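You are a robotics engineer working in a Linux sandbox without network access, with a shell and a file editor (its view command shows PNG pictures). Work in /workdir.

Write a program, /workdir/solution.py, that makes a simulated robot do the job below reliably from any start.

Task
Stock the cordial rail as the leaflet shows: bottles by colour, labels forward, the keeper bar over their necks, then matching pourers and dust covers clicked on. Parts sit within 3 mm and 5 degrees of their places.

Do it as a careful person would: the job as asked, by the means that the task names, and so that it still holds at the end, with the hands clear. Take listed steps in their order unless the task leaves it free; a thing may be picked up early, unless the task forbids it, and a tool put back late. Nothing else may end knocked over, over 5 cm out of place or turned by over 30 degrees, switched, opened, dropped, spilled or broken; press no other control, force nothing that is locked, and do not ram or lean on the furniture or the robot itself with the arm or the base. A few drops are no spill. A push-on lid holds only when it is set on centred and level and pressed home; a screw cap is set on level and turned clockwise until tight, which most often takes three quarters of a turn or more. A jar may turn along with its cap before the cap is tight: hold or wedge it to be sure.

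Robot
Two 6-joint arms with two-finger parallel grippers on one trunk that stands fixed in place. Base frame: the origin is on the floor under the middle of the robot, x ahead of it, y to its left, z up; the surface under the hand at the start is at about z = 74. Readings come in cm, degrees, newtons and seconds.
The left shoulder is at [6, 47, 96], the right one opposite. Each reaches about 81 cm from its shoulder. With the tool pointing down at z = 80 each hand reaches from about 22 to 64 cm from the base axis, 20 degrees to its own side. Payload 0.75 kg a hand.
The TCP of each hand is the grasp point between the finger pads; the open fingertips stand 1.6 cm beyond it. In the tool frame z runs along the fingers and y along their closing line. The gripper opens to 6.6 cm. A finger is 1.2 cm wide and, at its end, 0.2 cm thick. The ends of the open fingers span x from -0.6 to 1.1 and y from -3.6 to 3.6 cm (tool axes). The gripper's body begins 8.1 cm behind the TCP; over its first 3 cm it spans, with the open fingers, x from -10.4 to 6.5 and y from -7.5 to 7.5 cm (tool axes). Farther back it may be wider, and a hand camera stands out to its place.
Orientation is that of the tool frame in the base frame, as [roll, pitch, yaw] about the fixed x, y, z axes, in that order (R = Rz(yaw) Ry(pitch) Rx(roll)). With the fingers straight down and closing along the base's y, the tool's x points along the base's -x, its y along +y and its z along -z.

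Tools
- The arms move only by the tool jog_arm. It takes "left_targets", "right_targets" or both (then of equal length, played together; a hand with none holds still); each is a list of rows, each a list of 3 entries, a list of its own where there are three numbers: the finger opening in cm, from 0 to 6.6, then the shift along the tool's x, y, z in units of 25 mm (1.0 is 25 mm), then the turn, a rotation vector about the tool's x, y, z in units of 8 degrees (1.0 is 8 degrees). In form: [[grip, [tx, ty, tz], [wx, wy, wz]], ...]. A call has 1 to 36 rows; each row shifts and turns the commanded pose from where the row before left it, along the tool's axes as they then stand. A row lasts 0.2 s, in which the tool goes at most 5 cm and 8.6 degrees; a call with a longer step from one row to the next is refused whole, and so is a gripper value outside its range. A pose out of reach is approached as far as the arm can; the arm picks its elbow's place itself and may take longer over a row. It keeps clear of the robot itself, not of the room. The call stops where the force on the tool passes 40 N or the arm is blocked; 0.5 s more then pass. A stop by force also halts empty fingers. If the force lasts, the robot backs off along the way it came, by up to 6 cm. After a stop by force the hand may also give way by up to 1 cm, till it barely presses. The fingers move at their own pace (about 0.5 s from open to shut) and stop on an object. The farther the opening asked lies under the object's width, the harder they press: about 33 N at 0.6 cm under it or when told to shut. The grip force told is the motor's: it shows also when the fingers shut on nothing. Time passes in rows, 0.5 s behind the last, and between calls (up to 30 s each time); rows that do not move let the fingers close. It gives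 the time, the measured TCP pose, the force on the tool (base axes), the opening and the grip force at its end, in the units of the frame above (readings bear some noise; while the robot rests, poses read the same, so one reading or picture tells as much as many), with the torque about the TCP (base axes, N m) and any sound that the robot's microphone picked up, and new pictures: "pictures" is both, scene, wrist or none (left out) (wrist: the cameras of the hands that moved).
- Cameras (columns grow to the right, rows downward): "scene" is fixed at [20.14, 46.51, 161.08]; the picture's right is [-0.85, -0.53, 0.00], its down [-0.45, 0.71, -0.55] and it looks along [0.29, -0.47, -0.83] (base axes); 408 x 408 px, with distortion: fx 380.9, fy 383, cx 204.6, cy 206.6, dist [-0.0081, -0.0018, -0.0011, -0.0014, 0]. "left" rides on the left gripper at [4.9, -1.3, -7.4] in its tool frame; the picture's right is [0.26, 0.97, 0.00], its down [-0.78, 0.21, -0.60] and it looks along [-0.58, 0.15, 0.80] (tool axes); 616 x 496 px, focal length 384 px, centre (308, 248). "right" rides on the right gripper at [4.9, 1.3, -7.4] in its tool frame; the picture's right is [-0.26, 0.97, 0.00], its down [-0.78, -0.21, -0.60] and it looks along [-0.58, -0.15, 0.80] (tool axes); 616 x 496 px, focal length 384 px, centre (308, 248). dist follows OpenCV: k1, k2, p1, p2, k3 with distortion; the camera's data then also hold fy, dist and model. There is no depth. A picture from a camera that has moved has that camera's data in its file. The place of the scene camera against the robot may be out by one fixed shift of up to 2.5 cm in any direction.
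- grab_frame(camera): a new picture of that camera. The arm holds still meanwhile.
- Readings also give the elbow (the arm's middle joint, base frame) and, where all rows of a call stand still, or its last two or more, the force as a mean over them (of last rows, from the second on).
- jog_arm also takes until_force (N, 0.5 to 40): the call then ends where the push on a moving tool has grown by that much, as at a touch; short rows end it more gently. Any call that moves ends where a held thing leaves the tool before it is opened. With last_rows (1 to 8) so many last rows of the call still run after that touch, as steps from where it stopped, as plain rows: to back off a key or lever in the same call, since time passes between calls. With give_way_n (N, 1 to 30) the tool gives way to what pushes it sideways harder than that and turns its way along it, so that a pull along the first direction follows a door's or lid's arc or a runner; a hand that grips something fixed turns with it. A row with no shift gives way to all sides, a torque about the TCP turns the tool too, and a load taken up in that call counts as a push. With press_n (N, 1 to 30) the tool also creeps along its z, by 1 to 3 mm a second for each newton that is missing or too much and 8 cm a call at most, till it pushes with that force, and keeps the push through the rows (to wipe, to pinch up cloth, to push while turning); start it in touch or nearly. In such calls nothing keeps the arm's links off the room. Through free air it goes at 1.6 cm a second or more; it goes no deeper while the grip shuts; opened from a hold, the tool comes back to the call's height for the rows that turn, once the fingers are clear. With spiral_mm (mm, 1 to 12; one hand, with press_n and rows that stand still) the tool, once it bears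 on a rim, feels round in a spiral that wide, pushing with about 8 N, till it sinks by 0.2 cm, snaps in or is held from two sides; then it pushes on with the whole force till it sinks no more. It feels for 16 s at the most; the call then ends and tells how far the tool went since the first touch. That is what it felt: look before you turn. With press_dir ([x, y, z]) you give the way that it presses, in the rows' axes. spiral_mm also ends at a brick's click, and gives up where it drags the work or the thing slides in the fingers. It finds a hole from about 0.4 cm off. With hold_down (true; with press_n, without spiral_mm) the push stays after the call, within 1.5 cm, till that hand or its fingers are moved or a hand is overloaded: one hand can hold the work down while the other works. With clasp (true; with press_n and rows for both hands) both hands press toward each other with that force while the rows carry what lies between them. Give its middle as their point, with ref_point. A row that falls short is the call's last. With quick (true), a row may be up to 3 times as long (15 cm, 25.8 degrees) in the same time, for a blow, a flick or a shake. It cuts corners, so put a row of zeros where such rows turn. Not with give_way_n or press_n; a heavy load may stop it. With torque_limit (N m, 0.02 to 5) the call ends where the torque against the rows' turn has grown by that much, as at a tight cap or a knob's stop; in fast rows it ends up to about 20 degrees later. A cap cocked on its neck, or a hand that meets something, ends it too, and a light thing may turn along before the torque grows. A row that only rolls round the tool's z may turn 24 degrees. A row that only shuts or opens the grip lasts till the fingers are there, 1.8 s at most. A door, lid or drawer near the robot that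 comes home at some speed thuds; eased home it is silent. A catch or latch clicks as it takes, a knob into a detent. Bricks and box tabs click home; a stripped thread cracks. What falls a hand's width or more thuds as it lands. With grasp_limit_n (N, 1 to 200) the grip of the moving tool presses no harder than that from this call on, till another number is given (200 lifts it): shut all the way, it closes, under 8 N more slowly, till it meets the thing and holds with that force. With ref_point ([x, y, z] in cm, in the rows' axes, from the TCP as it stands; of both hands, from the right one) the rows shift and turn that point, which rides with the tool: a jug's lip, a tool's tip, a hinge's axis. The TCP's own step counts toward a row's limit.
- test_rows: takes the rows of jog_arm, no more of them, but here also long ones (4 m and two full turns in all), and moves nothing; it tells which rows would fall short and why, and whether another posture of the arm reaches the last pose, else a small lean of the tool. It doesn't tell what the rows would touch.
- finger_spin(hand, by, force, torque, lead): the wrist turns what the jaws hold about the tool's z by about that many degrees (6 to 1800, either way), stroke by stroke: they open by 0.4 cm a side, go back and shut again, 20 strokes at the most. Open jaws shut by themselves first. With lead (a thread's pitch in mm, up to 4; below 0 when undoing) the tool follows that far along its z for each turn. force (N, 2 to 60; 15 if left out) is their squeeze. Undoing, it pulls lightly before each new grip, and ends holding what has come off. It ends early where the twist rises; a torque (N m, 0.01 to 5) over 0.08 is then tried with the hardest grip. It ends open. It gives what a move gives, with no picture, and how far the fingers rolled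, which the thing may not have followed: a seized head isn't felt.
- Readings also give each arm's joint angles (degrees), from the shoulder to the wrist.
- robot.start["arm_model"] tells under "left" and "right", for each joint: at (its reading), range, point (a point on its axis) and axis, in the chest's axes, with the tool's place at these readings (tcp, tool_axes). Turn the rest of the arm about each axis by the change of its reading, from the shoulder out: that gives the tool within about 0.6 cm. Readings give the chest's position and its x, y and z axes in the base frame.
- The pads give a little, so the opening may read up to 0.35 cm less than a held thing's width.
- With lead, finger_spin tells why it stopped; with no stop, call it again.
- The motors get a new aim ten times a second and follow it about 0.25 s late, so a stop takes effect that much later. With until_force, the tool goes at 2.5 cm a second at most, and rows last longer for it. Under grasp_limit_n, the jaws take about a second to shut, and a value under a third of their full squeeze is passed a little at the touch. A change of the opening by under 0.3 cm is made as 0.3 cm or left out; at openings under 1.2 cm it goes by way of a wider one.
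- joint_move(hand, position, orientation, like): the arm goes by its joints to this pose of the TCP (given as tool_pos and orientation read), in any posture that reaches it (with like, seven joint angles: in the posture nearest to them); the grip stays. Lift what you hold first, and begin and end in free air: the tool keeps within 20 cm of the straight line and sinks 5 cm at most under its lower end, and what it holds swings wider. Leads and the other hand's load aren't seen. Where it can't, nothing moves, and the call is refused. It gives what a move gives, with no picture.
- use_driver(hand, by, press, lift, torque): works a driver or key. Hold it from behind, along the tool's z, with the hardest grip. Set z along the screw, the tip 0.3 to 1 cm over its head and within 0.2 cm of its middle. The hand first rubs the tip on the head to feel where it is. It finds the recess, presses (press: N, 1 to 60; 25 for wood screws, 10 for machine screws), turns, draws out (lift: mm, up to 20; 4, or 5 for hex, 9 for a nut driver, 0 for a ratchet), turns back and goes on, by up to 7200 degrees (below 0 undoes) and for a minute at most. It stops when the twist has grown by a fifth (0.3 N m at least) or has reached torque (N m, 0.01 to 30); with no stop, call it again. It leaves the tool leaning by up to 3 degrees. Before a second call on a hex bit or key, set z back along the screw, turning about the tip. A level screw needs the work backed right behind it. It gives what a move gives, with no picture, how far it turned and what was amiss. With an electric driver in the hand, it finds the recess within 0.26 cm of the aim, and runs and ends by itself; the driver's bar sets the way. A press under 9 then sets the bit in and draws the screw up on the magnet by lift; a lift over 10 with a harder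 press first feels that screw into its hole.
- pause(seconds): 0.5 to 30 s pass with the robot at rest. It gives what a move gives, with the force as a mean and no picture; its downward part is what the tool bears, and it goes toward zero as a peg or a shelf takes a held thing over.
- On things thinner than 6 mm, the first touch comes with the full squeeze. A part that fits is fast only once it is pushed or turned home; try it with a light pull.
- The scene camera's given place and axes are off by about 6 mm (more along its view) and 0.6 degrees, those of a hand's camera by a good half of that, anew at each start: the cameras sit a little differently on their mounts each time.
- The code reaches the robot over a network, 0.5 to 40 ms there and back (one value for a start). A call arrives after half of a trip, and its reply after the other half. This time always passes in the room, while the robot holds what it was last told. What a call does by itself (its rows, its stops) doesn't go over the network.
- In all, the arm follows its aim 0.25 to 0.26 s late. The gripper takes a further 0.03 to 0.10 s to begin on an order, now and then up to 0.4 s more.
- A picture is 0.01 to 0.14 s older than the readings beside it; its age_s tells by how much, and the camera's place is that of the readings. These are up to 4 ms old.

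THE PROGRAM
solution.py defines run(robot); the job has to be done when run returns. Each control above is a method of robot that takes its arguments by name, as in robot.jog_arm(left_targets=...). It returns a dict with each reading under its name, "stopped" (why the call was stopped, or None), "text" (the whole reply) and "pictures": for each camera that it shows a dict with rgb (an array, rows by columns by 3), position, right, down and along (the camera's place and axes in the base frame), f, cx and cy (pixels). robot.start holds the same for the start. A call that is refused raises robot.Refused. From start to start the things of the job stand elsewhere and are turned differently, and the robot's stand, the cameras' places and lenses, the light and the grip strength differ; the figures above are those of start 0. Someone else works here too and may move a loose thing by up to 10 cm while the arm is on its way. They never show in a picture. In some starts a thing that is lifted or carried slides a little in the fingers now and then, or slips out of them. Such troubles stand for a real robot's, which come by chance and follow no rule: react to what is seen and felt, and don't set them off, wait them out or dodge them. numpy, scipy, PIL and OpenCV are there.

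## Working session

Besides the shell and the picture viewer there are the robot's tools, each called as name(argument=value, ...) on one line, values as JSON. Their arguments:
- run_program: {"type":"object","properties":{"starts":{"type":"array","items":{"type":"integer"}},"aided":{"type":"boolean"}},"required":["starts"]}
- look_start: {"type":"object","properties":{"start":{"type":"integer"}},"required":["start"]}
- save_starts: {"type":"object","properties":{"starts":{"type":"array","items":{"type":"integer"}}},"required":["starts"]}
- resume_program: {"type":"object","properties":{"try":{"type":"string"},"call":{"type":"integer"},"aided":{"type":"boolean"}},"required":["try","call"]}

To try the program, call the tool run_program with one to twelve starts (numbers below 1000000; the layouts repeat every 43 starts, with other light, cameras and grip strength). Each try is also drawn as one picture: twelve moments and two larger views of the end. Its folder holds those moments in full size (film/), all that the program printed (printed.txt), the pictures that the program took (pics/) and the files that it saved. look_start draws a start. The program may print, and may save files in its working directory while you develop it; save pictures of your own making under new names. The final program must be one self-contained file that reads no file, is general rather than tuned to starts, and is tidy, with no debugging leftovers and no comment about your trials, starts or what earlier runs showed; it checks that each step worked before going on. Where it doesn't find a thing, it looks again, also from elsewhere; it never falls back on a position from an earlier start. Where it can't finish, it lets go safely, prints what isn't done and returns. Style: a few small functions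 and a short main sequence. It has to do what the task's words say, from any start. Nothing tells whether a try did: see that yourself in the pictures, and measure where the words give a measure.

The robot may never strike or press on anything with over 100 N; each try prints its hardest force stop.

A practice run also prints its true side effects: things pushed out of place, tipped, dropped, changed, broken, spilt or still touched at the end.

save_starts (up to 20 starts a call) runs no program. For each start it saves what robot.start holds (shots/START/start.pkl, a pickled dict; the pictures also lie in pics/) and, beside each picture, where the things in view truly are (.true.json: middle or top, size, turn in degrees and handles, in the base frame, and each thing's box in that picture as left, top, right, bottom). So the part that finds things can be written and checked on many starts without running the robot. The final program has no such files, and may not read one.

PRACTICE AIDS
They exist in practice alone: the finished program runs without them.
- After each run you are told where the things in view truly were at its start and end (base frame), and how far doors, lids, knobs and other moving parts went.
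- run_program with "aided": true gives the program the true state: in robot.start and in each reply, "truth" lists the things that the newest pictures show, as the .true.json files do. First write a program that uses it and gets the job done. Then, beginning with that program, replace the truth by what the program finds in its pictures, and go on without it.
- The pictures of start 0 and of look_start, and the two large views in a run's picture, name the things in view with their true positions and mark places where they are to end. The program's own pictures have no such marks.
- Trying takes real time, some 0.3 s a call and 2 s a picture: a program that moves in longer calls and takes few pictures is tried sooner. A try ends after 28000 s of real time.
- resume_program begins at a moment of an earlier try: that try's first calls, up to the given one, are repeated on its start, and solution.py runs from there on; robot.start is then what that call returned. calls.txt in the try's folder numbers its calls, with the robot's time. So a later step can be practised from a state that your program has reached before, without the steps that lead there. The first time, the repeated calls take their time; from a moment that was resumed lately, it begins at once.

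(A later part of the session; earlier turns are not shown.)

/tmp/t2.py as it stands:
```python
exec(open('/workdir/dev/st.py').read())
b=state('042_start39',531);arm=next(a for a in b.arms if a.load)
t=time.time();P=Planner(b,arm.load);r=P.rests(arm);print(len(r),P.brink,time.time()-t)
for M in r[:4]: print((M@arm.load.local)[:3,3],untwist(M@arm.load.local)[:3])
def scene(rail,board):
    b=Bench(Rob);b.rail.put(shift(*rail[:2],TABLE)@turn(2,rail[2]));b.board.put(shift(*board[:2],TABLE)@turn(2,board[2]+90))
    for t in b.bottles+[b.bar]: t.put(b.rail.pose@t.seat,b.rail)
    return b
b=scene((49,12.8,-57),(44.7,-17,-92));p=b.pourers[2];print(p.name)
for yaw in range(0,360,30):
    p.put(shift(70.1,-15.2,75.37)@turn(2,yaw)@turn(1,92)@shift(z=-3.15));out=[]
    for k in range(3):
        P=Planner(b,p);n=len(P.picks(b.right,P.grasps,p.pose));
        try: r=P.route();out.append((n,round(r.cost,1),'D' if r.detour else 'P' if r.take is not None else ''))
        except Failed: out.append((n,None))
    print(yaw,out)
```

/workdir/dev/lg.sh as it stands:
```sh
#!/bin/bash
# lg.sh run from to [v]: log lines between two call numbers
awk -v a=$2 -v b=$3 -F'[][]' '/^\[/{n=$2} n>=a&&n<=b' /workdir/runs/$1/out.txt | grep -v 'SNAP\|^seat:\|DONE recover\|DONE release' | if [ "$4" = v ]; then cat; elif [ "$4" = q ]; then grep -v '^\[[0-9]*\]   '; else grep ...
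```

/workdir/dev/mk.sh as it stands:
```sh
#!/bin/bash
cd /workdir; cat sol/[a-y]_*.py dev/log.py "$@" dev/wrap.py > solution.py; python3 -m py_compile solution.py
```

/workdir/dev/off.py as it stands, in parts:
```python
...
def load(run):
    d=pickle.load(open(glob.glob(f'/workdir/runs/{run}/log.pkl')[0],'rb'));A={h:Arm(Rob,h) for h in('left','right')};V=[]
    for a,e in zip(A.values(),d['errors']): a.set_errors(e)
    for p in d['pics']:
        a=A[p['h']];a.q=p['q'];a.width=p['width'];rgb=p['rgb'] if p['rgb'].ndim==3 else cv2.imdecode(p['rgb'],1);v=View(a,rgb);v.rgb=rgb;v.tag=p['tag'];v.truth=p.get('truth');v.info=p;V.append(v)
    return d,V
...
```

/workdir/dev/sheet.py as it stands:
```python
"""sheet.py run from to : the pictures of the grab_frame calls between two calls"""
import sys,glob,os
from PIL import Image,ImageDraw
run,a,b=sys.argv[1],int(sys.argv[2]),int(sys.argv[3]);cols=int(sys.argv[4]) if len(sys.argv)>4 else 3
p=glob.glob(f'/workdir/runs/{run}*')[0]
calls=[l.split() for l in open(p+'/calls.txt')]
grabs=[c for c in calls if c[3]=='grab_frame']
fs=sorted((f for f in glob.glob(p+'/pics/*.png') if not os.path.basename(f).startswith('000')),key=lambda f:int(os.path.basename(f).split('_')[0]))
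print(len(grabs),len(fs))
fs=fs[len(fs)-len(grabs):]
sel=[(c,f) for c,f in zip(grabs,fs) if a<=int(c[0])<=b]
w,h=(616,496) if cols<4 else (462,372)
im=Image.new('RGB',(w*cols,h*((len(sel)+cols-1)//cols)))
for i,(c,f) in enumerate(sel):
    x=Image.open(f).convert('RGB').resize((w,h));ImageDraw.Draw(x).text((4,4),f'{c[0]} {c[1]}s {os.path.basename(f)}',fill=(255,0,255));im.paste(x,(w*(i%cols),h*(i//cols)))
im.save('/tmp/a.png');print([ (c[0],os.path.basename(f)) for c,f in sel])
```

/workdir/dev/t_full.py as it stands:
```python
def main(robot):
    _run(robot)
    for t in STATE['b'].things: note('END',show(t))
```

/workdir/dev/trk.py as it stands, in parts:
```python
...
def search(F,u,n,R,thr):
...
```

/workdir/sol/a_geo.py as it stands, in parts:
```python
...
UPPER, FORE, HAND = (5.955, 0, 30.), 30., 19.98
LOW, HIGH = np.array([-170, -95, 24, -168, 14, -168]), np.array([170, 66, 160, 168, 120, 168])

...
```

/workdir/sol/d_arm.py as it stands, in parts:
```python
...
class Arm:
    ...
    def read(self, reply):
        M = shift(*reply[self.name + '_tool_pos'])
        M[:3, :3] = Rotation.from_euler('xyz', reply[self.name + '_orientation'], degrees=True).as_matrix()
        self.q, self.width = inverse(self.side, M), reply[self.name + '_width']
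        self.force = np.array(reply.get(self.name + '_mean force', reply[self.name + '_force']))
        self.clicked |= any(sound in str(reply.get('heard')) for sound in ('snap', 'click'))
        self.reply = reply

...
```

```bash
cd /workdir && sed -i 's/np.array(\[170, 66, 160/np.array([170, 68, 160/' sol/a_geo.py && python3 /tmp/t2.py | sed 's/np.float64//g' | tail -12; python3 dev/sheet.py 044_start108 800 1047 4 | cut -c1-900; awk '{if(p&&$2-p<0.45&&$4=="jog_arm")print; p=$2}' runs/044_start108/calls.txt | head; bash dev/mk.sh dev/trace.py dev/t_full.py
```

```text
0 [(28, (6.7), 'P'), (33, (7.6), 'P'), (45, (6.8), 'P')]
30 [(70, (6.1), 'P'), (63, (6.2), 'P'), (72, (6.4), 'P')]
60 [(35, (7.0), 'P'), (46, (6.7), 'P'), (47, (6.6), 'P')]
90 [(11, (9.9), 'P'), (24, (10.7), 'P'), (17, (9.7), 'P')]
120 [(12, (10.9), 'P'), (12, (12.6), 'P'), (7, (11.1), 'P')]
150 [(24, (11.4), 'P'), (14, (10.7), 'P'), (19, (10.0), 'P')]
180 [(23, (10.0), 'P'), (18, (9.6), 'P'), (17, (9.8), '')]
210 [(34, (9.8), ''), (27, (8.4), 'P'), (37, (8.2), '')]
240 [(19, (9.2), 'P'), (24, (8.6), 'P'), (22, (9.5), 'P')]
270 [(15, (12.2), 'P'), (23, (11.0), 'P'), (14, (10.8), 'P')]
300 [(4, (11.3), 'P'), (17, (10.8), 'P'), (11, (11.1), 'P')]
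330 [(20, (9.2), 'P'), (15, (10.2), 'P'), (24, (9.2), 'P')]
142 142
[('801', '855_right.png'), ('803', '857_right.png'), ('841', '895_right.png'), ('843', '897_right.png'), ('846', '900_right.png'), ('849', '903_right.png'), ('864', '919_left.png'), ('869', '924_left.png'), ('885', '940_right.png'), ('887', '942_right.png'), ('921', '977_right.png'), ('923', '979_right.png'), ('926', '982_right.png'), ('931', '987_right.png'), ('950', '1006_left.png'), ('952', '1008_left.png'), ('984', '1041_right.png'), ('986', '1043_right.png'), ('989', '1046_right.png'), ('994', '1051_right.png'), ('1010', '1067_left.png'), ('1012', '1069_left.png')]
```

run_program(starts=[108,109,101,23,66,22], aided=true)

```text
start 108: the program ran to its end; ended at 1668 s after 1112 calls; force stops 0; side effects: none; picture: runs/048_start108/film.png
truly, at the start (base frame, cm): cordial rail middle [48.9, 12.7, 81.1], turned -88.0 degrees; keeper bar middle [43.0, -12.4, 76.2], turned -3.0 degrees; apple cordial bottle middle [37.4, 42.2, 81.8], turned -81.0 degrees; cherry cordial bottle middle [47.6, 35.3, 81.8], turned -81.0 degrees; lemon cordial bottle middle [46.3, 43.6, 81.8], turned -81.0 degrees; blueberry cordial bottle middle [38.7, 33.9, 81.8], turned -81.0 degrees; green pourer middle [45.6, -19.0, 78.3], turned -93.0 degrees; green dust cover middle [33.3, -24.6, 76.9], turned -93.0 degrees; red pourer middle [33.6, -18.4, 78.3], turned -93.0 degrees; red dust cover middle [70.2, -29.0, 74.7], turned -175.0 degrees; yellow pourer middle [61.1, -13.9, 75.9], turned -64.0 degrees; yellow dust cover middle [39.3, -24.9, 76.9], turned -93.0 degrees; blue pourer middle [39.6, -18.7, 78.3], turned -93.0 degrees; blue dust cover middle [45.3, -25.2, 76.9], turned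 -93.0 degrees; pourer board middle [42.6, -18.8, 75.4], turned -93.0 degrees; bottle board middle [42.5, 38.8, 74.6], turned -81.0 degrees
truly, at the end (base frame, cm): cordial rail middle [48.9, 12.6, 81.1], turned -88.0 degrees; keeper bar middle [49.0, 12.6, 87.0], turned 92.0 degrees; apple cordial bottle middle [48.5, 21.8, 81.8], turned -88.0 degrees; cherry cordial bottle middle [48.7, 15.6, 81.8], turned -88.0 degrees; lemon cordial bottle middle [49.1, 9.5, 81.8], turned -88.0 degrees; blueberry cordial bottle middle [49.3, 3.3, 81.8], turned -88.0 degrees; green pourer middle [48.5, 21.8, 90.3], turned -111.0 degrees; green dust cover middle [48.5, 21.8, 92.1], turned -93.0 degrees; red pourer middle [48.7, 15.6, 90.3], turned -6.0 degrees; red dust cover middle [48.7, 15.6, 92.1], turned -41.0 degrees; yellow pourer middle [49.1, 9.5, 90.3], turned -105.0 degrees; yellow dust cover middle [49.1, 9.5, 92.1], turned -170.0 degrees; blue pourer middle [49.3, 3.3, 90.3], turned -14.0 degrees; blue dust cover middle [49.3, 3.3, 92.1], turned -162.0 degrees; bottle board middle [42.4, 38.8, 74.6], turned -81.0 degrees; sugar tin middle [53.5, -51.0, 74.9], turned -90.0 degrees
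[213] FAIL check_seat the yellow bottle does not sit right
[466] FAIL hand_over the keeper bar is not where it was
[1112] END blue dust cover [49.65  3.61 92.18] yaw 67.9 tilt 0.0 truth ([49.3, 3.3, 92.1], -162.0, 0)
[1112] real 1497 cpu 144 pics 152

start 109: the program ran to its end; ended at 2039 s after 1341 calls; force stops 0; side effects: none; picture: runs/048_start109/film.png
truly, at the start (base frame, cm): cordial rail middle [57.8, 5.5, 81.1], turned 105.0 degrees; keeper bar middle [55.1, -14.7, 76.2], turned -1.0 degrees; apple cordial bottle middle [47.8, 37.4, 81.8], turned -72.0 degrees; cherry cordial bottle middle [58.9, 32.2, 81.8], turned -72.0 degrees; lemon cordial bottle middle [56.3, 40.2, 81.8], turned -72.0 degrees; blueberry cordial bottle middle [50.3, 29.4, 81.8], turned -72.0 degrees; green pourer middle [57.9, -21.3, 78.3], turned -91.0 degrees; green dust cover middle [45.8, -27.2, 76.9], turned -91.0 degrees; red pourer middle [45.9, -21.0, 78.3], turned -91.0 degrees; red dust cover middle [68.1, -24.1, 75.5], turned 50.0 degrees; yellow pourer middle [63.9, -21.4, 78.3], turned -91.0 degrees; yellow dust cover middle [51.8, -27.4, 76.9], turned -91.0 degrees; blue pourer middle [51.9, -21.2, 78.3], turned -91.0 degrees; blue dust cover middle [57.8, -27.5, 76.9], turned -91.0 degrees; bottle board middle [53.3, 34.8, 74.6], turned -72.0 degrees
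truly, at the end (base frame, cm): cordial rail middle [57.8, 5.5, 81.1], turned 105.0 degrees; keeper bar middle [57.8, 5.5, 87.0], turned 105.0 degrees; apple cordial bottle middle [60.3, -3.4, 81.8], turned 105.0 degrees; cherry cordial bottle middle [58.7, 2.5, 81.8], turned 106.0 degrees; lemon cordial bottle middle [56.9, 8.6, 81.8], turned 104.0 degrees; blueberry cordial bottle middle [55.4, 14.6, 81.8], turned 107.0 degrees; green pourer middle [60.3, -3.4, 90.3], turned -68.0 degrees; green dust cover middle [60.3, -3.4, 92.1], turned -12.0 degrees; red pourer middle [58.7, 2.5, 90.3], turned -37.0 degrees; red dust cover middle [58.7, 2.5, 92.1], turned -142.0 degrees; yellow pourer middle [56.9, 8.6, 90.3], turned 100.0 degrees; yellow dust cover middle [56.9, 8.6, 92.1], turned -39.0 degrees; blue pourer middle [55.4, 14.6, 90.3], turned 64.0 degrees; blue dust cover middle [55.4, 14.6, 92.1], turned 79.0 degrees; bottle board middle [53.3, 34.8, 74.6], turned -72.0 degrees; pourer board middle [55.2, -21.3, 75.4], turned -91.0 degrees
[198] FAIL check_seat the green bottle does not sit right
[463] FAIL insert the yellow bottle did not go in
[1341] END blue dust cover [55.44 14.82 92.18] yaw 13.9 tilt 0.0 truth ([55.4, 14.6, 92.1], 79.0, 0)
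[1341] real 1746 cpu 157 pics 169

start 101: the program ran to its end; ended at 1043 s after 625 calls; force stops 0; side effects: none; picture: runs/048_start101/film.png
truly, at the start (base frame, cm): cordial rail middle [49.0, 12.8, 81.1], turned -57.0 degrees; keeper bar middle [44.9, -10.5, 76.2], turned -2.0 degrees; apple cordial bottle middle [41.2, 45.5, 81.8], turned -97.0 degrees; cherry cordial bottle middle [49.1, 36.1, 81.8], turned -97.0 degrees; lemon cordial bottle middle [50.1, 44.4, 81.8], turned -97.0 degrees; blueberry cordial bottle middle [40.1, 37.2, 81.8], turned -97.0 degrees; green pourer middle [47.7, -17.1, 78.3], turned -92.0 degrees; green dust cover middle [31.2, -21.9, 75.5], turned -69.0 degrees; red pourer middle [35.7, -16.8, 78.3], turned -92.0 degrees; red dust cover middle [57.1, -24.7, 75.5], turned -11.0 degrees; yellow pourer middle [70.1, -15.2, 75.3], turned 17.0 degrees; yellow dust cover middle [37.5, -22.2, 75.5], turned 55.0 degrees; blue pourer middle [41.7, -16.9, 78.3], turned -92.0 degrees; blue dust cover middle [45.2, -23.6, 75.5], turned -46.0 degrees; pourer board middle [44.7, -17.0, 75.4], turned -92.0 degrees; bottle board middle [45.1, 40.8, 74.6], turned -97.0 degrees
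truly, at the end (base frame, cm): cordial rail middle [49.0, 12.8, 81.1], turned -57.0 degrees; keeper bar middle [53.4, 18.8, 74.2], turned 128.0 degrees; apple cordial bottle middle [44.0, 20.6, 81.8], turned -60.0 degrees; cherry cordial bottle middle [46.8, 14.3, 82.1], turned -75.0 degrees; lemon cordial bottle middle [50.7, 10.2, 81.8], turned -53.0 degrees; blueberry cordial bottle middle [54.1, 4.9, 81.8], turned -63.0 degrees; green pourer middle [47.7, -17.1, 78.3], turned -92.0 degrees; green dust cover middle [31.4, -21.8, 75.5], turned 12.0 degrees; red pourer middle [35.7, -16.8, 78.3], turned -92.0 degrees; red dust cover middle [57.1, -24.4, 75.5], turned 70.0 degrees; yellow pourer middle [70.1, -15.2, 75.3], turned 17.0 degrees; yellow dust cover middle [37.5, -22.2, 75.5], turned 68.0 degrees; blue pourer middle [41.7, -16.9, 78.3], turned -92.0 degrees; blue dust cover middle [45.4, -23.4, 75.5], turned 35.0 degrees; bottle board middle [45.1, 40.8, 74.6], turned -97.0 degrees; sugar tin middle [53.5, -46.0, 74.9], turned -90.0 degrees
[156] FAIL check_seat the blue bottle does not sit right
[576] MOVED keeper bar [50.5, 13.1, 87.3] [53.4, 18.8, 74.2] 128.0 128.0 180 [array([48.35, 17.25, 87.65]), array([ 53.45,   1.88, 100.71])]
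[586] FAIL check_seat the keeper bar does not sit right
[625] END blue dust cover [ 46.08 -23.4   75.54] yaw 130.9 tilt 95.1 truth ([45.4, -23.4, 75.5], 35.0, 93)
[625] real 965 cpu 114 pics 116

start 23: the program ran to its end; ended at 1847 s after 1166 calls; force stops 0; side effects: none; picture: runs/048_start23/film.png
truly, at the start (base frame, cm): cordial rail middle [57.8, 5.5, 81.1], turned 105.0 degrees; keeper bar middle [55.1, -14.7, 76.2], turned -1.0 degrees; apple cordial bottle middle [47.8, 37.4, 81.8], turned -72.0 degrees; cherry cordial bottle middle [58.9, 32.2, 81.8], turned -72.0 degrees; lemon cordial bottle middle [56.3, 40.2, 81.8], turned -72.0 degrees; blueberry cordial bottle middle [50.3, 29.4, 81.8], turned -72.0 degrees; green pourer middle [57.9, -21.3, 78.3], turned -91.0 degrees; green dust cover middle [45.8, -27.2, 76.9], turned -91.0 degrees; red pourer middle [45.9, -21.0, 78.3], turned -91.0 degrees; red dust cover middle [68.1, -24.1, 75.5], turned 50.0 degrees; yellow pourer middle [63.9, -21.4, 78.3], turned -91.0 degrees; yellow dust cover middle [51.8, -27.4, 76.9], turned -91.0 degrees; blue pourer middle [51.9, -21.2, 78.3], turned -91.0 degrees; blue dust cover middle [57.8, -27.5, 76.9], turned -91.0 degrees; pourer board middle [54.9, -21.2, 75.4], turned -91.0 degrees
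truly, at the end (base frame, cm): cordial rail middle [57.8, 5.5, 81.1], turned 105.0 degrees; keeper bar middle [57.9, 5.5, 87.0], turned 105.0 degrees; apple cordial bottle middle [60.3, -3.4, 81.8], turned 105.0 degrees; cherry cordial bottle middle [58.7, 2.6, 81.8], turned 104.0 degrees; lemon cordial bottle middle [57.0, 8.4, 81.8], turned 105.0 degrees; blueberry cordial bottle middle [55.4, 14.4, 81.8], turned 105.0 degrees; green pourer middle [60.3, -3.4, 90.3], turned 83.0 degrees; green dust cover middle [60.3, -3.4, 92.1], turned -1.0 degrees; red pourer middle [58.7, 2.6, 90.3], turned 29.0 degrees; red dust cover middle [58.7, 2.6, 92.1], turned -146.0 degrees; yellow pourer middle [57.0, 8.4, 90.3], turned 157.0 degrees; yellow dust cover middle [57.0, 8.4, 92.1], turned -38.0 degrees; blue pourer middle [55.4, 14.4, 90.3], turned 99.0 degrees; blue dust cover middle [55.4, 14.4, 92.1], turned -60.0 degrees; bottle board middle [53.3, 34.8, 74.6], turned -72.0 degrees; pourer board middle [55.3, -21.1, 75.4], turned -91.0 degrees
[567] FAIL hand_over the green pourer is not where it was
[652] FAIL hand_over the red pourer is not where it was
[1166] END blue dust cover [55.43 14.79 92.18] yaw 133.5 tilt 0.0 truth ([55.4, 14.4, 92.1], -60.0, 0)
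[1166] real 1635 cpu 160 pics 166

start 66: the program ran to its end; ended at 1760 s after 1170 calls; force stops 0; side effects: none; picture: runs/048_start66/film.png
truly, at the start (base frame, cm): cordial rail middle [57.8, 5.5, 81.1], turned 105.0 degrees; keeper bar middle [55.1, -14.7, 76.2], turned -1.0 degrees; apple cordial bottle middle [47.8, 37.4, 81.8], turned -72.0 degrees; cherry cordial bottle middle [58.9, 32.2, 81.8], turned -72.0 degrees; lemon cordial bottle middle [56.3, 40.2, 81.8], turned -72.0 degrees; blueberry cordial bottle middle [50.3, 29.4, 81.8], turned -72.0 degrees; green pourer middle [57.9, -21.3, 78.3], turned -91.0 degrees; green dust cover middle [45.8, -27.2, 76.9], turned -91.0 degrees; red pourer middle [45.9, -21.0, 78.3], turned -91.0 degrees; red dust cover middle [68.1, -24.1, 75.5], turned 50.0 degrees; yellow pourer middle [63.9, -21.4, 78.3], turned -91.0 degrees; yellow dust cover middle [51.8, -27.4, 76.9], turned -91.0 degrees; blue pourer middle [51.9, -21.2, 78.3], turned -91.0 degrees; blue dust cover middle [57.8, -27.5, 76.9], turned -91.0 degrees; bottle board middle [53.3, 34.8, 74.6], turned -72.0 degrees
truly, at the end (base frame, cm): cordial rail middle [57.8, 5.5, 81.1], turned 105.0 degrees; keeper bar middle [57.9, 5.4, 87.0], turned 105.0 degrees; apple cordial bottle middle [60.3, -3.5, 81.8], turned 104.0 degrees; cherry cordial bottle middle [58.7, 2.5, 81.8], turned 104.0 degrees; lemon cordial bottle middle [57.0, 8.4, 81.8], turned 105.0 degrees; blueberry cordial bottle middle [55.4, 14.4, 81.8], turned 107.0 degrees; green pourer middle [60.3, -3.5, 90.3], turned 146.0 degrees; green dust cover middle [60.3, -3.5, 92.1], turned -19.0 degrees; red pourer middle [58.7, 2.5, 90.3],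 turned -113.0 degrees; red dust cover middle [58.7, 2.5, 92.1], turned 15.0 degrees; yellow pourer middle [57.0, 8.4, 90.3], turned -10.0 degrees; yellow dust cover middle [57.0, 8.4, 92.1], turned -41.0 degrees; blue pourer middle [55.4, 14.4, 90.3], turned 111.0 degrees; blue dust cover middle [55.4, 14.4, 92.1], turned -60.0 degrees; bottle board middle [53.2, 34.8, 74.6], turned -73.0 degrees; pourer board middle [54.7, -21.3, 75.4], turned -91.0 degrees
[130] FAIL carry the right arm has no free way
[1170] END blue dust cover [55.45 14.77 92.18] yaw -63.9 tilt 0.0 truth ([55.4, 14.4, 92.1], -60.0, 0)
[1170] real 1552 cpu 146 pics 150

start 22: the program ran to its end; ended at 1607 s after 1043 calls; force stops 0; side effects: none; picture: runs/048_start22/film.png
truly, at the start (base frame, cm): cordial rail middle [48.9, 12.6, 81.1], turned -88.0 degrees; keeper bar middle [43.0, -12.4, 76.2], turned -3.0 degrees; apple cordial bottle middle [37.4, 42.2, 81.8], turned -81.0 degrees; cherry cordial bottle middle [47.6, 35.3, 81.8], turned -81.0 degrees; lemon cordial bottle middle [46.3, 43.6, 81.8], turned -81.0 degrees; blueberry cordial bottle middle [38.7, 33.9, 81.8], turned -81.0 degrees; green pourer middle [45.6, -19.0, 78.3], turned -93.0 degrees; green dust cover middle [33.3, -24.6, 76.9], turned -93.0 degrees; red pourer middle [33.6, -18.4, 78.3], turned -93.0 degrees; red dust cover middle [70.2, -29.0, 74.7], turned -175.0 degrees; yellow pourer middle [61.1, -13.9, 75.9], turned -64.0 degrees; yellow dust cover middle [39.3, -24.9, 76.9], turned -93.0 degrees; blue pourer middle [39.6, -18.7, 78.3], turned -93.0 degrees; blue dust cover middle [45.3, -25.2, 76.9], turned -93.0 degrees; bottle board middle [42.5, 38.8, 74.6], turned -81.0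 degrees; pourer board middle [42.6, -18.9, 75.4], turned -93.0 degrees
truly, at the end (base frame, cm): cordial rail middle [48.9, 12.6, 81.1], turned -88.0 degrees; keeper bar middle [49.0, 12.6, 87.0], turned 92.0 degrees; apple cordial bottle middle [48.6, 21.8, 81.8], turned -88.0 degrees; cherry cordial bottle middle [48.9, 15.6, 81.8], turned -87.0 degrees; lemon cordial bottle middle [49.0, 9.5, 81.8], turned -88.0 degrees; blueberry cordial bottle middle [49.3, 3.2, 81.8], turned -87.0 degrees; green pourer middle [48.6, 21.8, 90.3], turned -49.0 degrees; green dust cover middle [48.6, 21.8, 92.1], turned -35.0 degrees; red pourer middle [48.9, 15.6, 90.3], turned 86.0 degrees; red dust cover middle [48.9, 15.6, 92.1], turned 62.0 degrees; yellow pourer middle [49.0, 9.5, 90.3], turned -112.0 degrees; yellow dust cover middle [49.0, 9.5, 92.1], turned -167.0 degrees; blue pourer middle [49.3, 3.2, 90.3], turned -34.0 degrees; blue dust cover middle [49.3, 3.2, 92.1], turned -153.0 degrees; bottle board middle [42.4, 38.7, 74.6], turned -81.0 degrees; sugar tin middle [53.5, -51.0, 74.9], turned -90.0 degrees
[876] FAIL insert the red dust cover did not go in
[1043] END blue dust cover [49.52  3.6  92.18] yaw 174.8 tilt 0.0 truth ([49.3, 3.2, 92.1], -153.0, 0)
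[1043] real 1457 cpu 131 pics 144
```

```bash
cd /workdir && W=210 bash dev/lg.sh 048_start101 425 630 | grep -v "anchor\|END" | cut -c1-230 | head -110; python3 - <<'E'
import pickle,glob
import numpy as np
for p in sorted(glob.glob('/workdir/runs/04[28]_start*/log.pkl')):
    d=pickle.load(open(p,'rb'))
    print(p[14:27],[round(float(np.median([c[2][h+'_finger_force'] for c in d['calls'] if c[2].get(h+'_finger_force',0)>5] or [0])),1) for h in('left','right')],end='; ')
E
```

```text
[428] DONE carry green bottle [44.9 20.86 86.46] yaw -57.0 tilt 0.4 truth ([44.1, 20.5, 86.4], -57.0, 1) t 654
[432] fit green bottle 146 0.63 turn [-0.2 0.36 -0.] move [-0.11 -0.02 -0.08] pic 77
[442] DONE aim green bottle [44.72 20.78 84.34] yaw -57.2 tilt 0.1 truth ([44.0, 20.4, 84.4], -57.0, 1) t 678
[454] DONE insert green bottle [44.76 20.71 81.75] yaw -57.5 tilt 0.2 truth ([44.0, 20.4, 81.8], -58.0, 1) t 687
[465] fit green bottle 114 0.71 turn [-0.12 -0.21 -0.] move [0.04 0.01 0.13] pic 79
[465] LABEL green bottle extra 0 err 0.4
[465] DONE check_seat green bottle [44.75 20.83 81.9] yaw -57.1 tilt 0.0 truth ([43.9, 20.5, 81.8], -58.0, 0) miss [0. 0. 0. 0. 0. 0.] t 703
[470] DONE locate keeper bar [45.75 -10.23 76.2] yaw -1.6 tilt 0.3 truth ([44.9, -10.5, 76.2], -2.0, 0) t 712
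[470] ROUTE keeper bar 6.4 right w 3.8 5.4 5.0 tilt 24 cam over at [-2.71 -0. 0.68] -> tilt 30 cam under at [4.19 -0. 0.92] PASSED cpu 1.7
[488] DONE pick keeper bar [45.89 -10.01 79.72] yaw -1.6 tilt 1.0 truth ([45.1, -10.3, 79.8], -2.0, 0) t 734
[494] fit keeper bar 145 0.94 turn [0.05 2.3 -0.29] move [0.11 -0.25 0.05] pic 86
[512] DONE hand_over keeper bar [36.31 1.67 99.48] yaw 91.0 tilt 1.3 truth ([35.3, 1.6, 99.1], 91.0, 1) t 768
[523] DONE carry keeper bar [49.82 13.05 90.35] yaw 122.8 tilt 0.1 truth ([48.9, 12.9, 90.4], 123.0, 0) t 779
[528] fit keeper bar 229 0.82 turn [-2.65 5.13 0.16] move [-0.02 0.25 -0.02] pic 91
[542] fit keeper bar 190 0.71 turn [3.12 -3.68 0.23] move [0.02 0.11 -0.11] pic 93
[552] fit keeper bar 155 0.58 turn [-3.39 4.24 -0.5] move [-0.44 -0.32 0.6] pic 95
[564] DONE aim keeper bar [49.88 13.28 89.38] yaw 123.1 tilt 0.2 truth ([49.3, 13.0, 89.0], 122.0, 2) t 840
[575] DONE insert keeper bar [50.28 13.68 87.53] yaw 124.0 tilt 0.4 truth ([50.4, 12.9, 87.3], 128.0, 87) t 876
[576] MOVED keeper bar [50.5, 13.1, 87.3] [53.4, 18.8, 74.2] 128.0 128.0 180 [array([48.35, 17.25, 87.65]), array([53.45, 1.88, 100.71])]
[586] fit keeper bar NONE 93 0.26 pic 97
[586] FAIL check_seat the keeper bar does not sit right
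[590] fit keeper bar 188 0.92 turn [0.12 0.14 4.65] move [3.94 5.43 -13.1] pic 99
[594] DONE locate keeper bar [54.25 19.11 74.28] yaw 128.6 tilt 0.4 truth ([53.4, 18.8, 74.2], 128.0, 180) t 905
[598] DONE locate keeper bar [54.24 19.08 74.26] yaw 128.6 tilt 0.3 truth ([53.4, 18.8, 74.2], 128.0, 180) t 914
[603] DONE locate keeper bar [54.22 18.94 74.21] yaw 128.6 tilt 0.1 truth ([53.4, 18.8, 74.2], 128.0, 180) t 923
[607] fit yellow pourer 101 0.77 turn [-2.43 -0.71 -3.25] move [-0.48 0.61 0.16] pic 107
[607] DONE locate keeper bar [54.2 19.12 74.23] yaw 128.7 tilt 0.1 truth ([53.4, 18.8, 74.2], 128.0, 180) t 930
[611] DONE locate keeper bar [54.25 19.11 74.29] yaw 128.7 tilt 0.1 truth ([53.4, 18.8, 74.2], 128.0, 180) t 938
[616] DONE locate keeper bar [54.23 19.1 74.21] yaw 128.6 tilt 0.1 truth ([53.4, 18.8, 74.2], 128.0, 180) t 948
[620] DONE locate keeper bar [54.2 19.12 74.18] yaw 128.5 tilt 0.5 truth ([53.4, 18.8, 74.2], 128.0, 180) t 954
[624] DONE locate keeper bar [54.21 19.12 74.24] yaw 128.6 tilt 0.4 truth ([53.4, 18.8, 74.2], 128.0, 180) t 961
Not in place: keeper bar, green pourer, red pourer, yellow pourer, blue pourer, green dust cover, red dust cover, yellow dust cover, blue dust cover
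[625] real 965 cpu 114 pics 116
042_start37/l [33.0, 33.0]; 042_start38/l [33.0, 33.0]; 042_start39/l [24.0, 24.0]; 042_start40/l [33.0, 33.0]; 042_start41/l [33.0, 33.0]; 042_start42/l [33.0, 33.0]; 042_start43/l [31.0, 31.0]; 042_start46/l [30.1, 30.0]; 042_start52/l [33.0, 33.0]; 042_start72/l [23.0, 23.0]; 042_start77/l [29.0, 29.0]; 042_start78/l [28.0, 28.0]; 048_start101/ [31.0, 31.0]; 048_start108/ [33.0, 33.0]; 048_start109/ [33.0, 33.0]; 048_start22/l [33.0, 33.0]; 048_start23/l [33.0, 33.0]; 048_start66/l [27.0, 27.1]; 
```

```bash
cd /workdir && W=230 bash dev/lg.sh 048_start101 488 580 v | grep -v "END" | cut -c1-240 | head -90; python3 dev/sheet.py 048_start101 512 590 4
```

```text
[488] fit keeper bar 72 0.89 turn [-0.79 0.31 -0.28] move [0.07 0.02 -0.02] pic 84
[488] DONE pick keeper bar [45.89 -10.01 79.72] yaw -1.6 tilt 1.0 truth ([45.1, -10.3, 79.8], -2.0, 0) t 734
[491] fit keeper bar 71 0.88 turn [0.28 -1.07 0.09] move [-0.01 -0.01 0.02] pic 85
[492] left grip 1 moved [0.08 0.11 0.46] F [0. -1. -1.] w 4.99 miss [-0.38 -0.37 0.07] [0.08 0.11 0.46] 
[494] fit keeper bar 145 0.94 turn [0.05 2.3 -0.29] move [0.11 -0.25 0.05] pic 86
[498] left line_up 4 moved [0.47 -1.51 -1.75] F [2. -1. 3.] w 4.99 miss [0.11 0.21 -0.06] [0.22 0.06 -0.05] 
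[499] fit keeper bar 140 0.92 turn [0.02 -0.08 -0.1] move [-0. 0.03 0.05] pic 87
[503] left line_up 4 moved [-0.14 -0.42 -0.49] F [-0. 1. 2.] w 4.99 miss [0.18 0.12 -0.3] [0.09 -0.08 -0.07] 
[504] left slide 1 moved [-0.06 -1.18 -1.93] F [1. -1. 2.] w 4.99 miss [0.1 -0.1 -0.32] [0.05 -0.07 0.08] 
[505] left grip 1 moved [-0.01 -0.02 -0.05] F [2. 0. 3.] w 3.72 miss [0.1 -0.19 -0.27] [0.04 -0.09 0.03] 
[507] right grip 1 moved [0.02 0.01 -0.01] F [1. 1. 0.] w 4.97 miss [-0.1 -0.09 -0.14] [0.06 -0.21 0.09] 
[508] right slide 1 moved [-0.07 -0.14 0.46] F [0. -0. -3.] w 4.97 miss [-0.48 0.1 -0.29] [-0.03 -0.08 -0.09] 
[509] right slide 1 moved [-0. -0.48 1.3] F [-0. 1. -4.] w 4.97 miss [0.11 0.38 -0.39] [-0.07 0.03 -0.17] 
[510] right slide 1 moved [0.06 -1.14 2.89] F [-0. 0. -4.] w 4.97 miss [-0.21 0.13 0.1] [-0.1 -0.01 0.15] 
[512] fit keeper bar 143 0.97 turn [-0.23 0.15 0.09] move [0.04 -0.09 0.08] pic 88
[512] DONE hand_over keeper bar [36.31 1.67 99.48] yaw 91.0 tilt 1.3 truth ([35.3, 1.6, 99.1], 91.0, 1) t 768
[514] fit keeper bar 127 0.86 turn [0.03 0.09 0.02] move [-0. -0.01 0.01] pic 89
[516] left line_up 2 moved [0.19 0.15 0.19] F [1. 0. 2.] w 3.72 miss [-0.13 -0.4 -0.2] [0.05 -0.13 0.5] 
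[517] left slide 1 moved [-0.13 0.06 -1.38] F [0. -1. 2.] w 3.72 miss [0. 0.03 0.12] [-0.08 -0.07 -0.02] 
[518] left slide 1 moved [0.08 -0.08 -0.86] F [1. -0. 2.] w 3.72 miss [-0.01 0.05 0.03] [0.01 -0.15 -0.03] 
[519] left slide 1 moved [-0.12 0.03 -0.84] F [1. -1. 2.] w 3.72 miss [-0. 0.08 -0.26] [-0.11 -0.11 -0.02] 
[520] left slide 1 moved [0.04 0.08 -1.01] F [1. -1. 2.] w 3.72 miss [-0.09 0.05 -0.37] [-0.08 -0.03 -0.16] seat [-0.09 0.05 -0.37] [-0.1 -0.05 5.51]
[521] left slide 1 moved [0.12 0.08 -0.76] F [1. -1. 2.] w 3.72 miss [-0.03 -0.09 -0.06] [0.04 0.04 -0.07] seat [-0.03 -0.09 -0.06] [0.04 0.04 4.75]
[522] left slide 1 moved [0.03 -0.02 -0.8] F [1. -1. 2.] w 3.72 miss [-0.01 -0.15 0.01] [0.07 0.02 -0.01] seat [-0.01 -0.15 0.01] [0.08 0.02 3.95]
[523] left slide 1 moved [-0.05 0.01 -0.65] F [0. -1. 2.] w 3.72 miss [-0.02 -0.13 -0.06] [0.02 0.03 0.2] seat [-0.02 -0.13 -0.06] [0.02 0.03 3.3]
[523] left sink 7 moved [-0.04 0.16 -6.31] F [0. -1. 2.] w 3.72 miss [-0.02 -0.13 -0.06] [0.02 0.03 0.2] seat [-0.02 -0.13 -0.06] [0.02 0.03 3.3]
[523] DONE carry keeper bar [49.82 13.05 90.35] yaw 122.8 tilt 0.1 truth ([48.9, 12.9, 90.4], 123.0, 0) t 779
[524] right grip 1 moved [-0.18 -0.16 -0.08] F [2. 1. 1.] w 6.55 miss [0.1 0.2 -0.19] [-0.18 -0.16 -0.08] 
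[528] anchor 209 0.55 [0.42 0.28 0.09 0.04 0.02 -0.01] cam [34.62 5.21 107.53]
[528] anchor 108 0.93 [0.86 0.2 -0.25 -0.09 0.12 -0.08] cam [57.71 -3.22 108.25]
[528] fit keeper bar 229 0.82 turn [-2.65 5.13 0.16] move [-0.02 0.25 -0.02] pic 91
[538] left line_up 10 moved [-0.13 -0.38 -0.66] F [1. 0. 2.] w 3.72 miss [-0.26 -0. -0.01] [-0.06 -0.06 0.18] seat [-0.26 -0. -0.01] [-0.06 -0.06 2.69]
[542] anchor 103 0.92 [1.13 0.22 -0.33 -0.09 0.15 -0.09] cam [57.7 -3.28 107.8]
[542] anchor 184 0.56 [-0. 0.4 0.03 0.02 -0.06 0.06] cam [34.63 5.38 108.27]
[542] fit keeper bar 190 0.71 turn [3.12 -3.68 0.23] move [0.02 0.11 -0.11] pic 93
[548] left line_up 6 moved [0.11 0.01 -0.1] F [-0. -0. 2.] w 3.72 miss [-0.19 0.11 -0.02] [-0. -0. -0.01] seat [-0.19 0.11 -0.02] [-0. -0. 2.5]
[552] anchor 183 0.54 [0.09 0.21 -0.1 0.01 0.04 0.01] cam [34.76 5.28 107.6]
[552] anchor 85 0.75 [-0.56 -0.02 0.01 -0.04 0.09 0.04] cam [57.73 -3.03 107.76]
[552] fit keeper bar 155 0.58 turn [-3.39 4.24 -0.5] move [-0.44 -0.32 0.6] pic 95
[564] left line_up 12 moved [0.45 0.53 -0.7] F [2. -1. 8.] w 3.64 miss [0. -0.17 0.17] [0.06 0.25 -0.18] seat [0. -0.17 0.17] [0.07 0.25 2.33]
[564] DONE aim keeper bar [49.88 13.28 89.38] yaw 123.1 tilt 0.2 truth ([49.3, 13.0, 89.0], 122.0, 2) t 840
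[565] left slide 1 moved [-0.5 -0.11 -0.83] F [0. 2. 7.] w 2.44 miss [0.75 0.9 -0.2] [-0.44 0.14 -0.78] seat [0.75 0.9 -0.2] [-0.46 0.14 1.41]
[566] left slide 1 moved [0.06 -0.01 -0.02] F [0. 3. 8.] w 2.42 miss [0.7 0.77 -0.16] [-0.38 0.12 -0.56] seat [0.7 0.77 -0.16] [-0.4 0.12 1.4]
[567] left slide 1 moved [0.08 -0.05 -0.06] F [-1. 3. 9.] w 2.42 miss [0.51 0.67 0.02] [-0.3 0.08 -0.38] seat [0.51 0.67 0.02] [-0.3 0.08 1.36]
[568] left slide 1 moved [0.04 -0.01 -0.07] F [-1. 2. 10.] w 2.39 miss [0.33 0.56 0.19] [-0.25 0.07 -0.21] seat [0.33 0.56 0.19] [-0.24 0.08 1.31]
[569] left slide 1 moved [0.06 -0.09 -0.1] F [-1. 2. 12.] w 2.37 miss [0.05 0.41 0.36] [-0.19 -0.02 -0.08] seat [0.05 0.41 0.36] [-0.17 -0. 1.23]
[569] left sink 5 moved [-0.25 -0.26 -1.07] F [-1. 2. 12.] w 2.37 miss [0.05 0.41 0.36] [-0.19 -0.02 -0.08] seat [0.05 0.41 0.36] [-0.17 -0. 1.23]
[570] left wiggle 1 moved [0.31 1.07 -0.59] F [9. -2. 1.] w 0.42 miss [0.74 0.96 1.41] [0.11 1.05 -0.66] seat [0.74 0.96 1.41] [0.19 1.11 0.58]
[571] left slide 1 moved [0.34 -0.4 -0.1] F [1. 3. 14.] w 0.42 miss [-0.02 -0.49 1.18] [0.45 0.65 0.25] seat [-0.02 -0.49 1.18] [0.52 0.69 0.57]
[572] left wiggle 1 moved [0.01 -0.08 -0.07] F [9. -3. 4.] w 0.42 miss [-0.18 -0.2 1.19] [0.46 0.57 0.18] seat [-0.18 -0.2 1.19] [0.53 0.61 0.5]
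[573] left slide 1 moved [0.15 -0.17 -0.01] F [1. 2. 16.] w 0.42 miss [-0.3 -0.57 1.03] [0.61 0.4 0.34] seat [-0.3 -0.57 1.03] [0.68 0.44 0.52]
[574] left wiggle 1 moved [-0.3 0.4 0.01] F [9. -0. 3.] w 0.42 miss [0.03 -0.16 1.24] [0.31 0.8 0.35] seat [0.03 -0.16 1.24] [0.39 0.85 0.49]
[575] left wiggle 1 moved [0.09 -0.19 -0.02] F [10. -2. 5.] w 0.42 miss [0.02 -0.37 1.13] [0.4 0.62 0.34] seat [0.02 -0.37 1.13] [0.47 0.65 0.48]
[575] DONE insert keeper bar [50.28 13.68 87.53] yaw 124.0 tilt 0.4 truth ([50.4, 12.9, 87.3], 128.0, 87) t 876
[576] MOVED keeper bar [50.5, 13.1, 87.3] [53.4, 18.8, 74.2] 128.0 128.0 180 [array([48.35, 17.25, 87.65]), array([53.45, 1.88, 100.71])]
[577] left grip 1 moved [0.73 1.09 0.05] F [3. 4. 5.] w 5.25 miss [0.2 -0.17 1.64] [0.78 1.24 0.04] 
[578] left slide 1 moved [-1.41 -0.25 -0.43] F [6. -3. -3.] w 5.36 miss [0.85 1.47 0.52] [-0.37 0.74 -0.98] 
[579] left slide 1 moved [-0.51 0.1 1.98] F [6. -4. -2.] w 5.36 miss [0.43 0.52 0.08] [-0.33 0.31 -0.29] 
[580] left slide 1 moved [-0.99 0.62 2.58] F [6. -3. -2.] w 5.36 miss [0.44 0.23 -0.24] [-0.29 -0.08 -0.11] 
116 116
[('512', '559_left.png'), ('514', '561_left.png'), ('526', '574_right.png'), ('528', '576_right.png'), ('540', '588_right.png'), ('542', '590_right.png'), ('550', '598_right.png'), ('552', '600_right.png'), ('584', '634_left.png'), ('586', '636_left.png'), ('588', '638_left.png'), ('590', '640_left.png')]
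```

View /tmp/a.png

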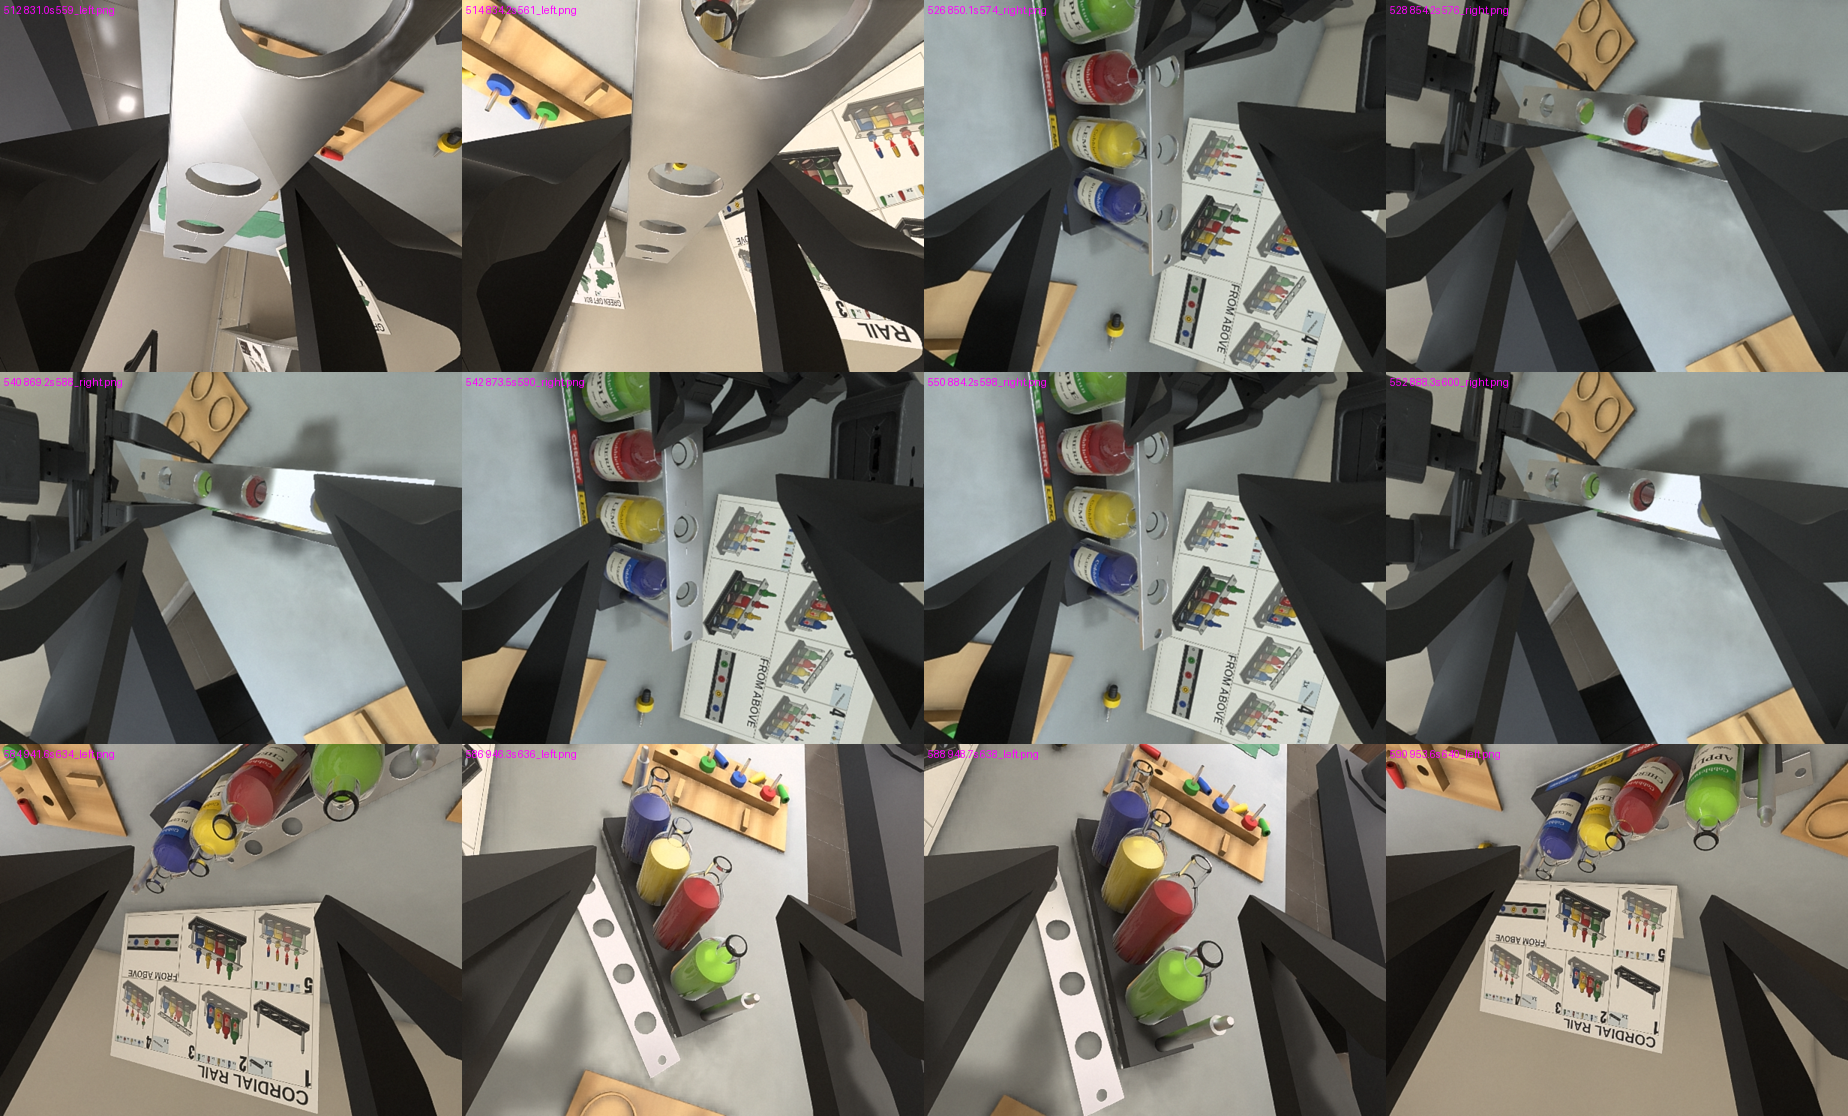

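```bash
cd /workdir && cat > /tmp/barlog.py <<'E'
import glob,re,numpy as np
num=lambda s:np.array([float(x) for x in s.replace(',',' ').split()])
for p in sorted(glob.glob('/workdir/runs/04[028]_start*/out.txt')):
    L=open(p).read().split('\n');on=False;o=[]
    for l in L:
        if 'DONE carry keeper' in l:
            on=True;yaw=np.radians(float(re.search(r'yaw (\S+)',l).group(1)));R=np.array([[np.cos(yaw),np.sin(yaw),0],[-np.sin(yaw),np.cos(yaw),0],[0,0,1]]);nw=0
        if on and 'fit keeper' in l and 'turn' in l:
            m=re.search(r'bar (\d+) (\S+) turn \[([^\]]*)\] move \[([^\]]*)\]',l);t=R@num(m.group(3));v=R@num(m.group(4))
            o.append(f'({m.group(2)} r{t[0]:.1f} p{t[1]:.1f} y{t[2]:.1f} | {v[0]:.1f} {v[1]:.1f} {v[2]:.1f})')
        if on and 'wiggle' in l: nw+=1
        if on and 'DONE aim' in l: o.append('true tilt '+re.search(r'(\d+)\) t ',l).group(1))
        if on and ('DONE insert' in l or 'FAIL' in l): on=False;o.append(f'wig {nw}'+(' FAIL' if 'FAIL' in l else ''))
    print(p[14:-8],*o)
E
python3 /tmp/barlog.py
```

```text
040_start25 (0.87 r-0.2 p-0.2 y0.2 | 0.1 -0.1 -0.1) true tilt 0 wig 4
040_start26 (0.81 r-0.2 p-0.0 y-0.4 | -0.2 0.0 -0.1) true tilt 1 wig 4
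040_start27 (0.65 r-4.6 p1.1 y0.9 | 0.1 -0.1 -0.1) (0.72 r3.9 p-0.6 y-0.4 | -0.1 -0.0 0.1) (0.78 r0.5 p-0.3 y0.0 | 0.0 -0.1 0.0) true tilt 0 wig 4
040_start28 (0.88 r0.1 p-0.1 y-0.2 | -0.0 0.2 -0.1) true tilt 0 wig 4
040_start29 (0.83 r-1.0 p-0.3 y-0.0 | -0.1 -0.0 0.2) true tilt 1 wig 4
040_start30 (0.69 r1.1 p3.9 y0.2 | 0.2 0.1 -0.4) (0.79 r-0.1 p0.1 y0.0 | -0.3 -0.1 -0.3) true tilt 1 wig 1
040_start31 (0.77 r0.9 p0.9 y-0.3 | 0.2 -0.1 0.0) true tilt 1 wig 2
040_start32 (0.72 r0.7 p-0.1 y0.1 | 0.2 0.0 -0.2) true tilt 1 wig 0
040_start33 (0.73 r-0.6 p0.3 y0.0 | -0.1 -0.1 0.1) true tilt 1 wig 4
040_start34 (0.85 r0.5 p-2.3 y0.2 | 0.3 -0.0 -0.4) true tilt 1 wig 0
040_start35
040_start36 (0.8 r6.2 p-3.5 y0.5 | 0.2 -0.0 -0.2) (0.88 r-0.4 p-2.7 y0.2 | 0.1 -0.0 -0.4) true tilt 7 wig 1
042_start37 (0.58 r-0.2 p-2.1 y0.9 | -0.1 -0.0 0.2) true tilt 0 wig 4
042_start38 (0.73 r1.5 p0.2 y0.4 | 0.1 -0.0 0.0) true tilt 0 wig 4
042_start39 (0.75 r1.4 p0.6 y0.1 | -0.0 -0.2 -0.4) true tilt 1 wig 4
042_start40 (0.78 r2.8 p-0.8 y0.6 | -0.1 0.1 -0.1) true tilt 2 wig 2
042_start41 (0.8 r9.8 p0.4 y-0.0 | -0.2 0.1 0.1) (0.67 r0.6 p-0.7 y0.4 | 0.0 -0.0 0.3) true tilt 9 wig 4
042_start42 (0.88 r1.0 p-0.3 y0.3 | -0.1 -0.0 -0.0) true tilt 1 wig 4
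042_start43 (0.84 r1.2 p-0.3 y-0.2 | 0.1 0.1 0.2) true tilt 1 wig 4
042_start46 (0.9 r1.0 p-0.8 y-0.1 | -0.1 0.0 -0.0) true tilt 1 wig 4
042_start52 (0.89 r1.0 p0.3 y0.0 | 0.1 0.1 0.0) true tilt 1 wig 4
042_start72 (0.83 r-1.0 p1.0 y-0.1 | 0.0 -0.0 0.0) true tilt 1 wig 4
042_start77 (0.82 r-1.2 p-0.3 y0.3 | 0.1 0.0 -0.2) true tilt 2 wig 1
042_start78 (0.81 r2.6 p-0.3 y-0.1 | 0.1 0.1 -0.1) true tilt 1 wig 4
048_start101 (0.82 r5.7 p-0.6 y0.2 | 0.2 -0.1 -0.0) (0.71 r-4.8 p-0.6 y0.2 | 0.1 -0.1 -0.1) (0.58 r5.4 p0.6 y-0.5 | -0.0 0.5 0.6) true tilt 2 wig 4
048_start108 (0.79 r-0.7 p0.1 y-0.3 | 0.1 0.2 -0.1) true tilt 0 wig 4
048_start109 (0.91 r0.8 p0.5 y0.3 | -0.0 0.0 -0.3) true tilt 0 wig 0
048_start22 (0.92 r1.5 p0.3 y0.0 | 0.1 0.3 0.0) true tilt 0 wig 4
048_start23 (0.86 r-1.5 p0.8 y0.2 | 0.0 0.1 0.0) true tilt 0 wig 4
048_start66 (0.88 r0.5 p0.4 y0.1 | 0.0 0.1 -0.1) true tilt 0 wig 4
```

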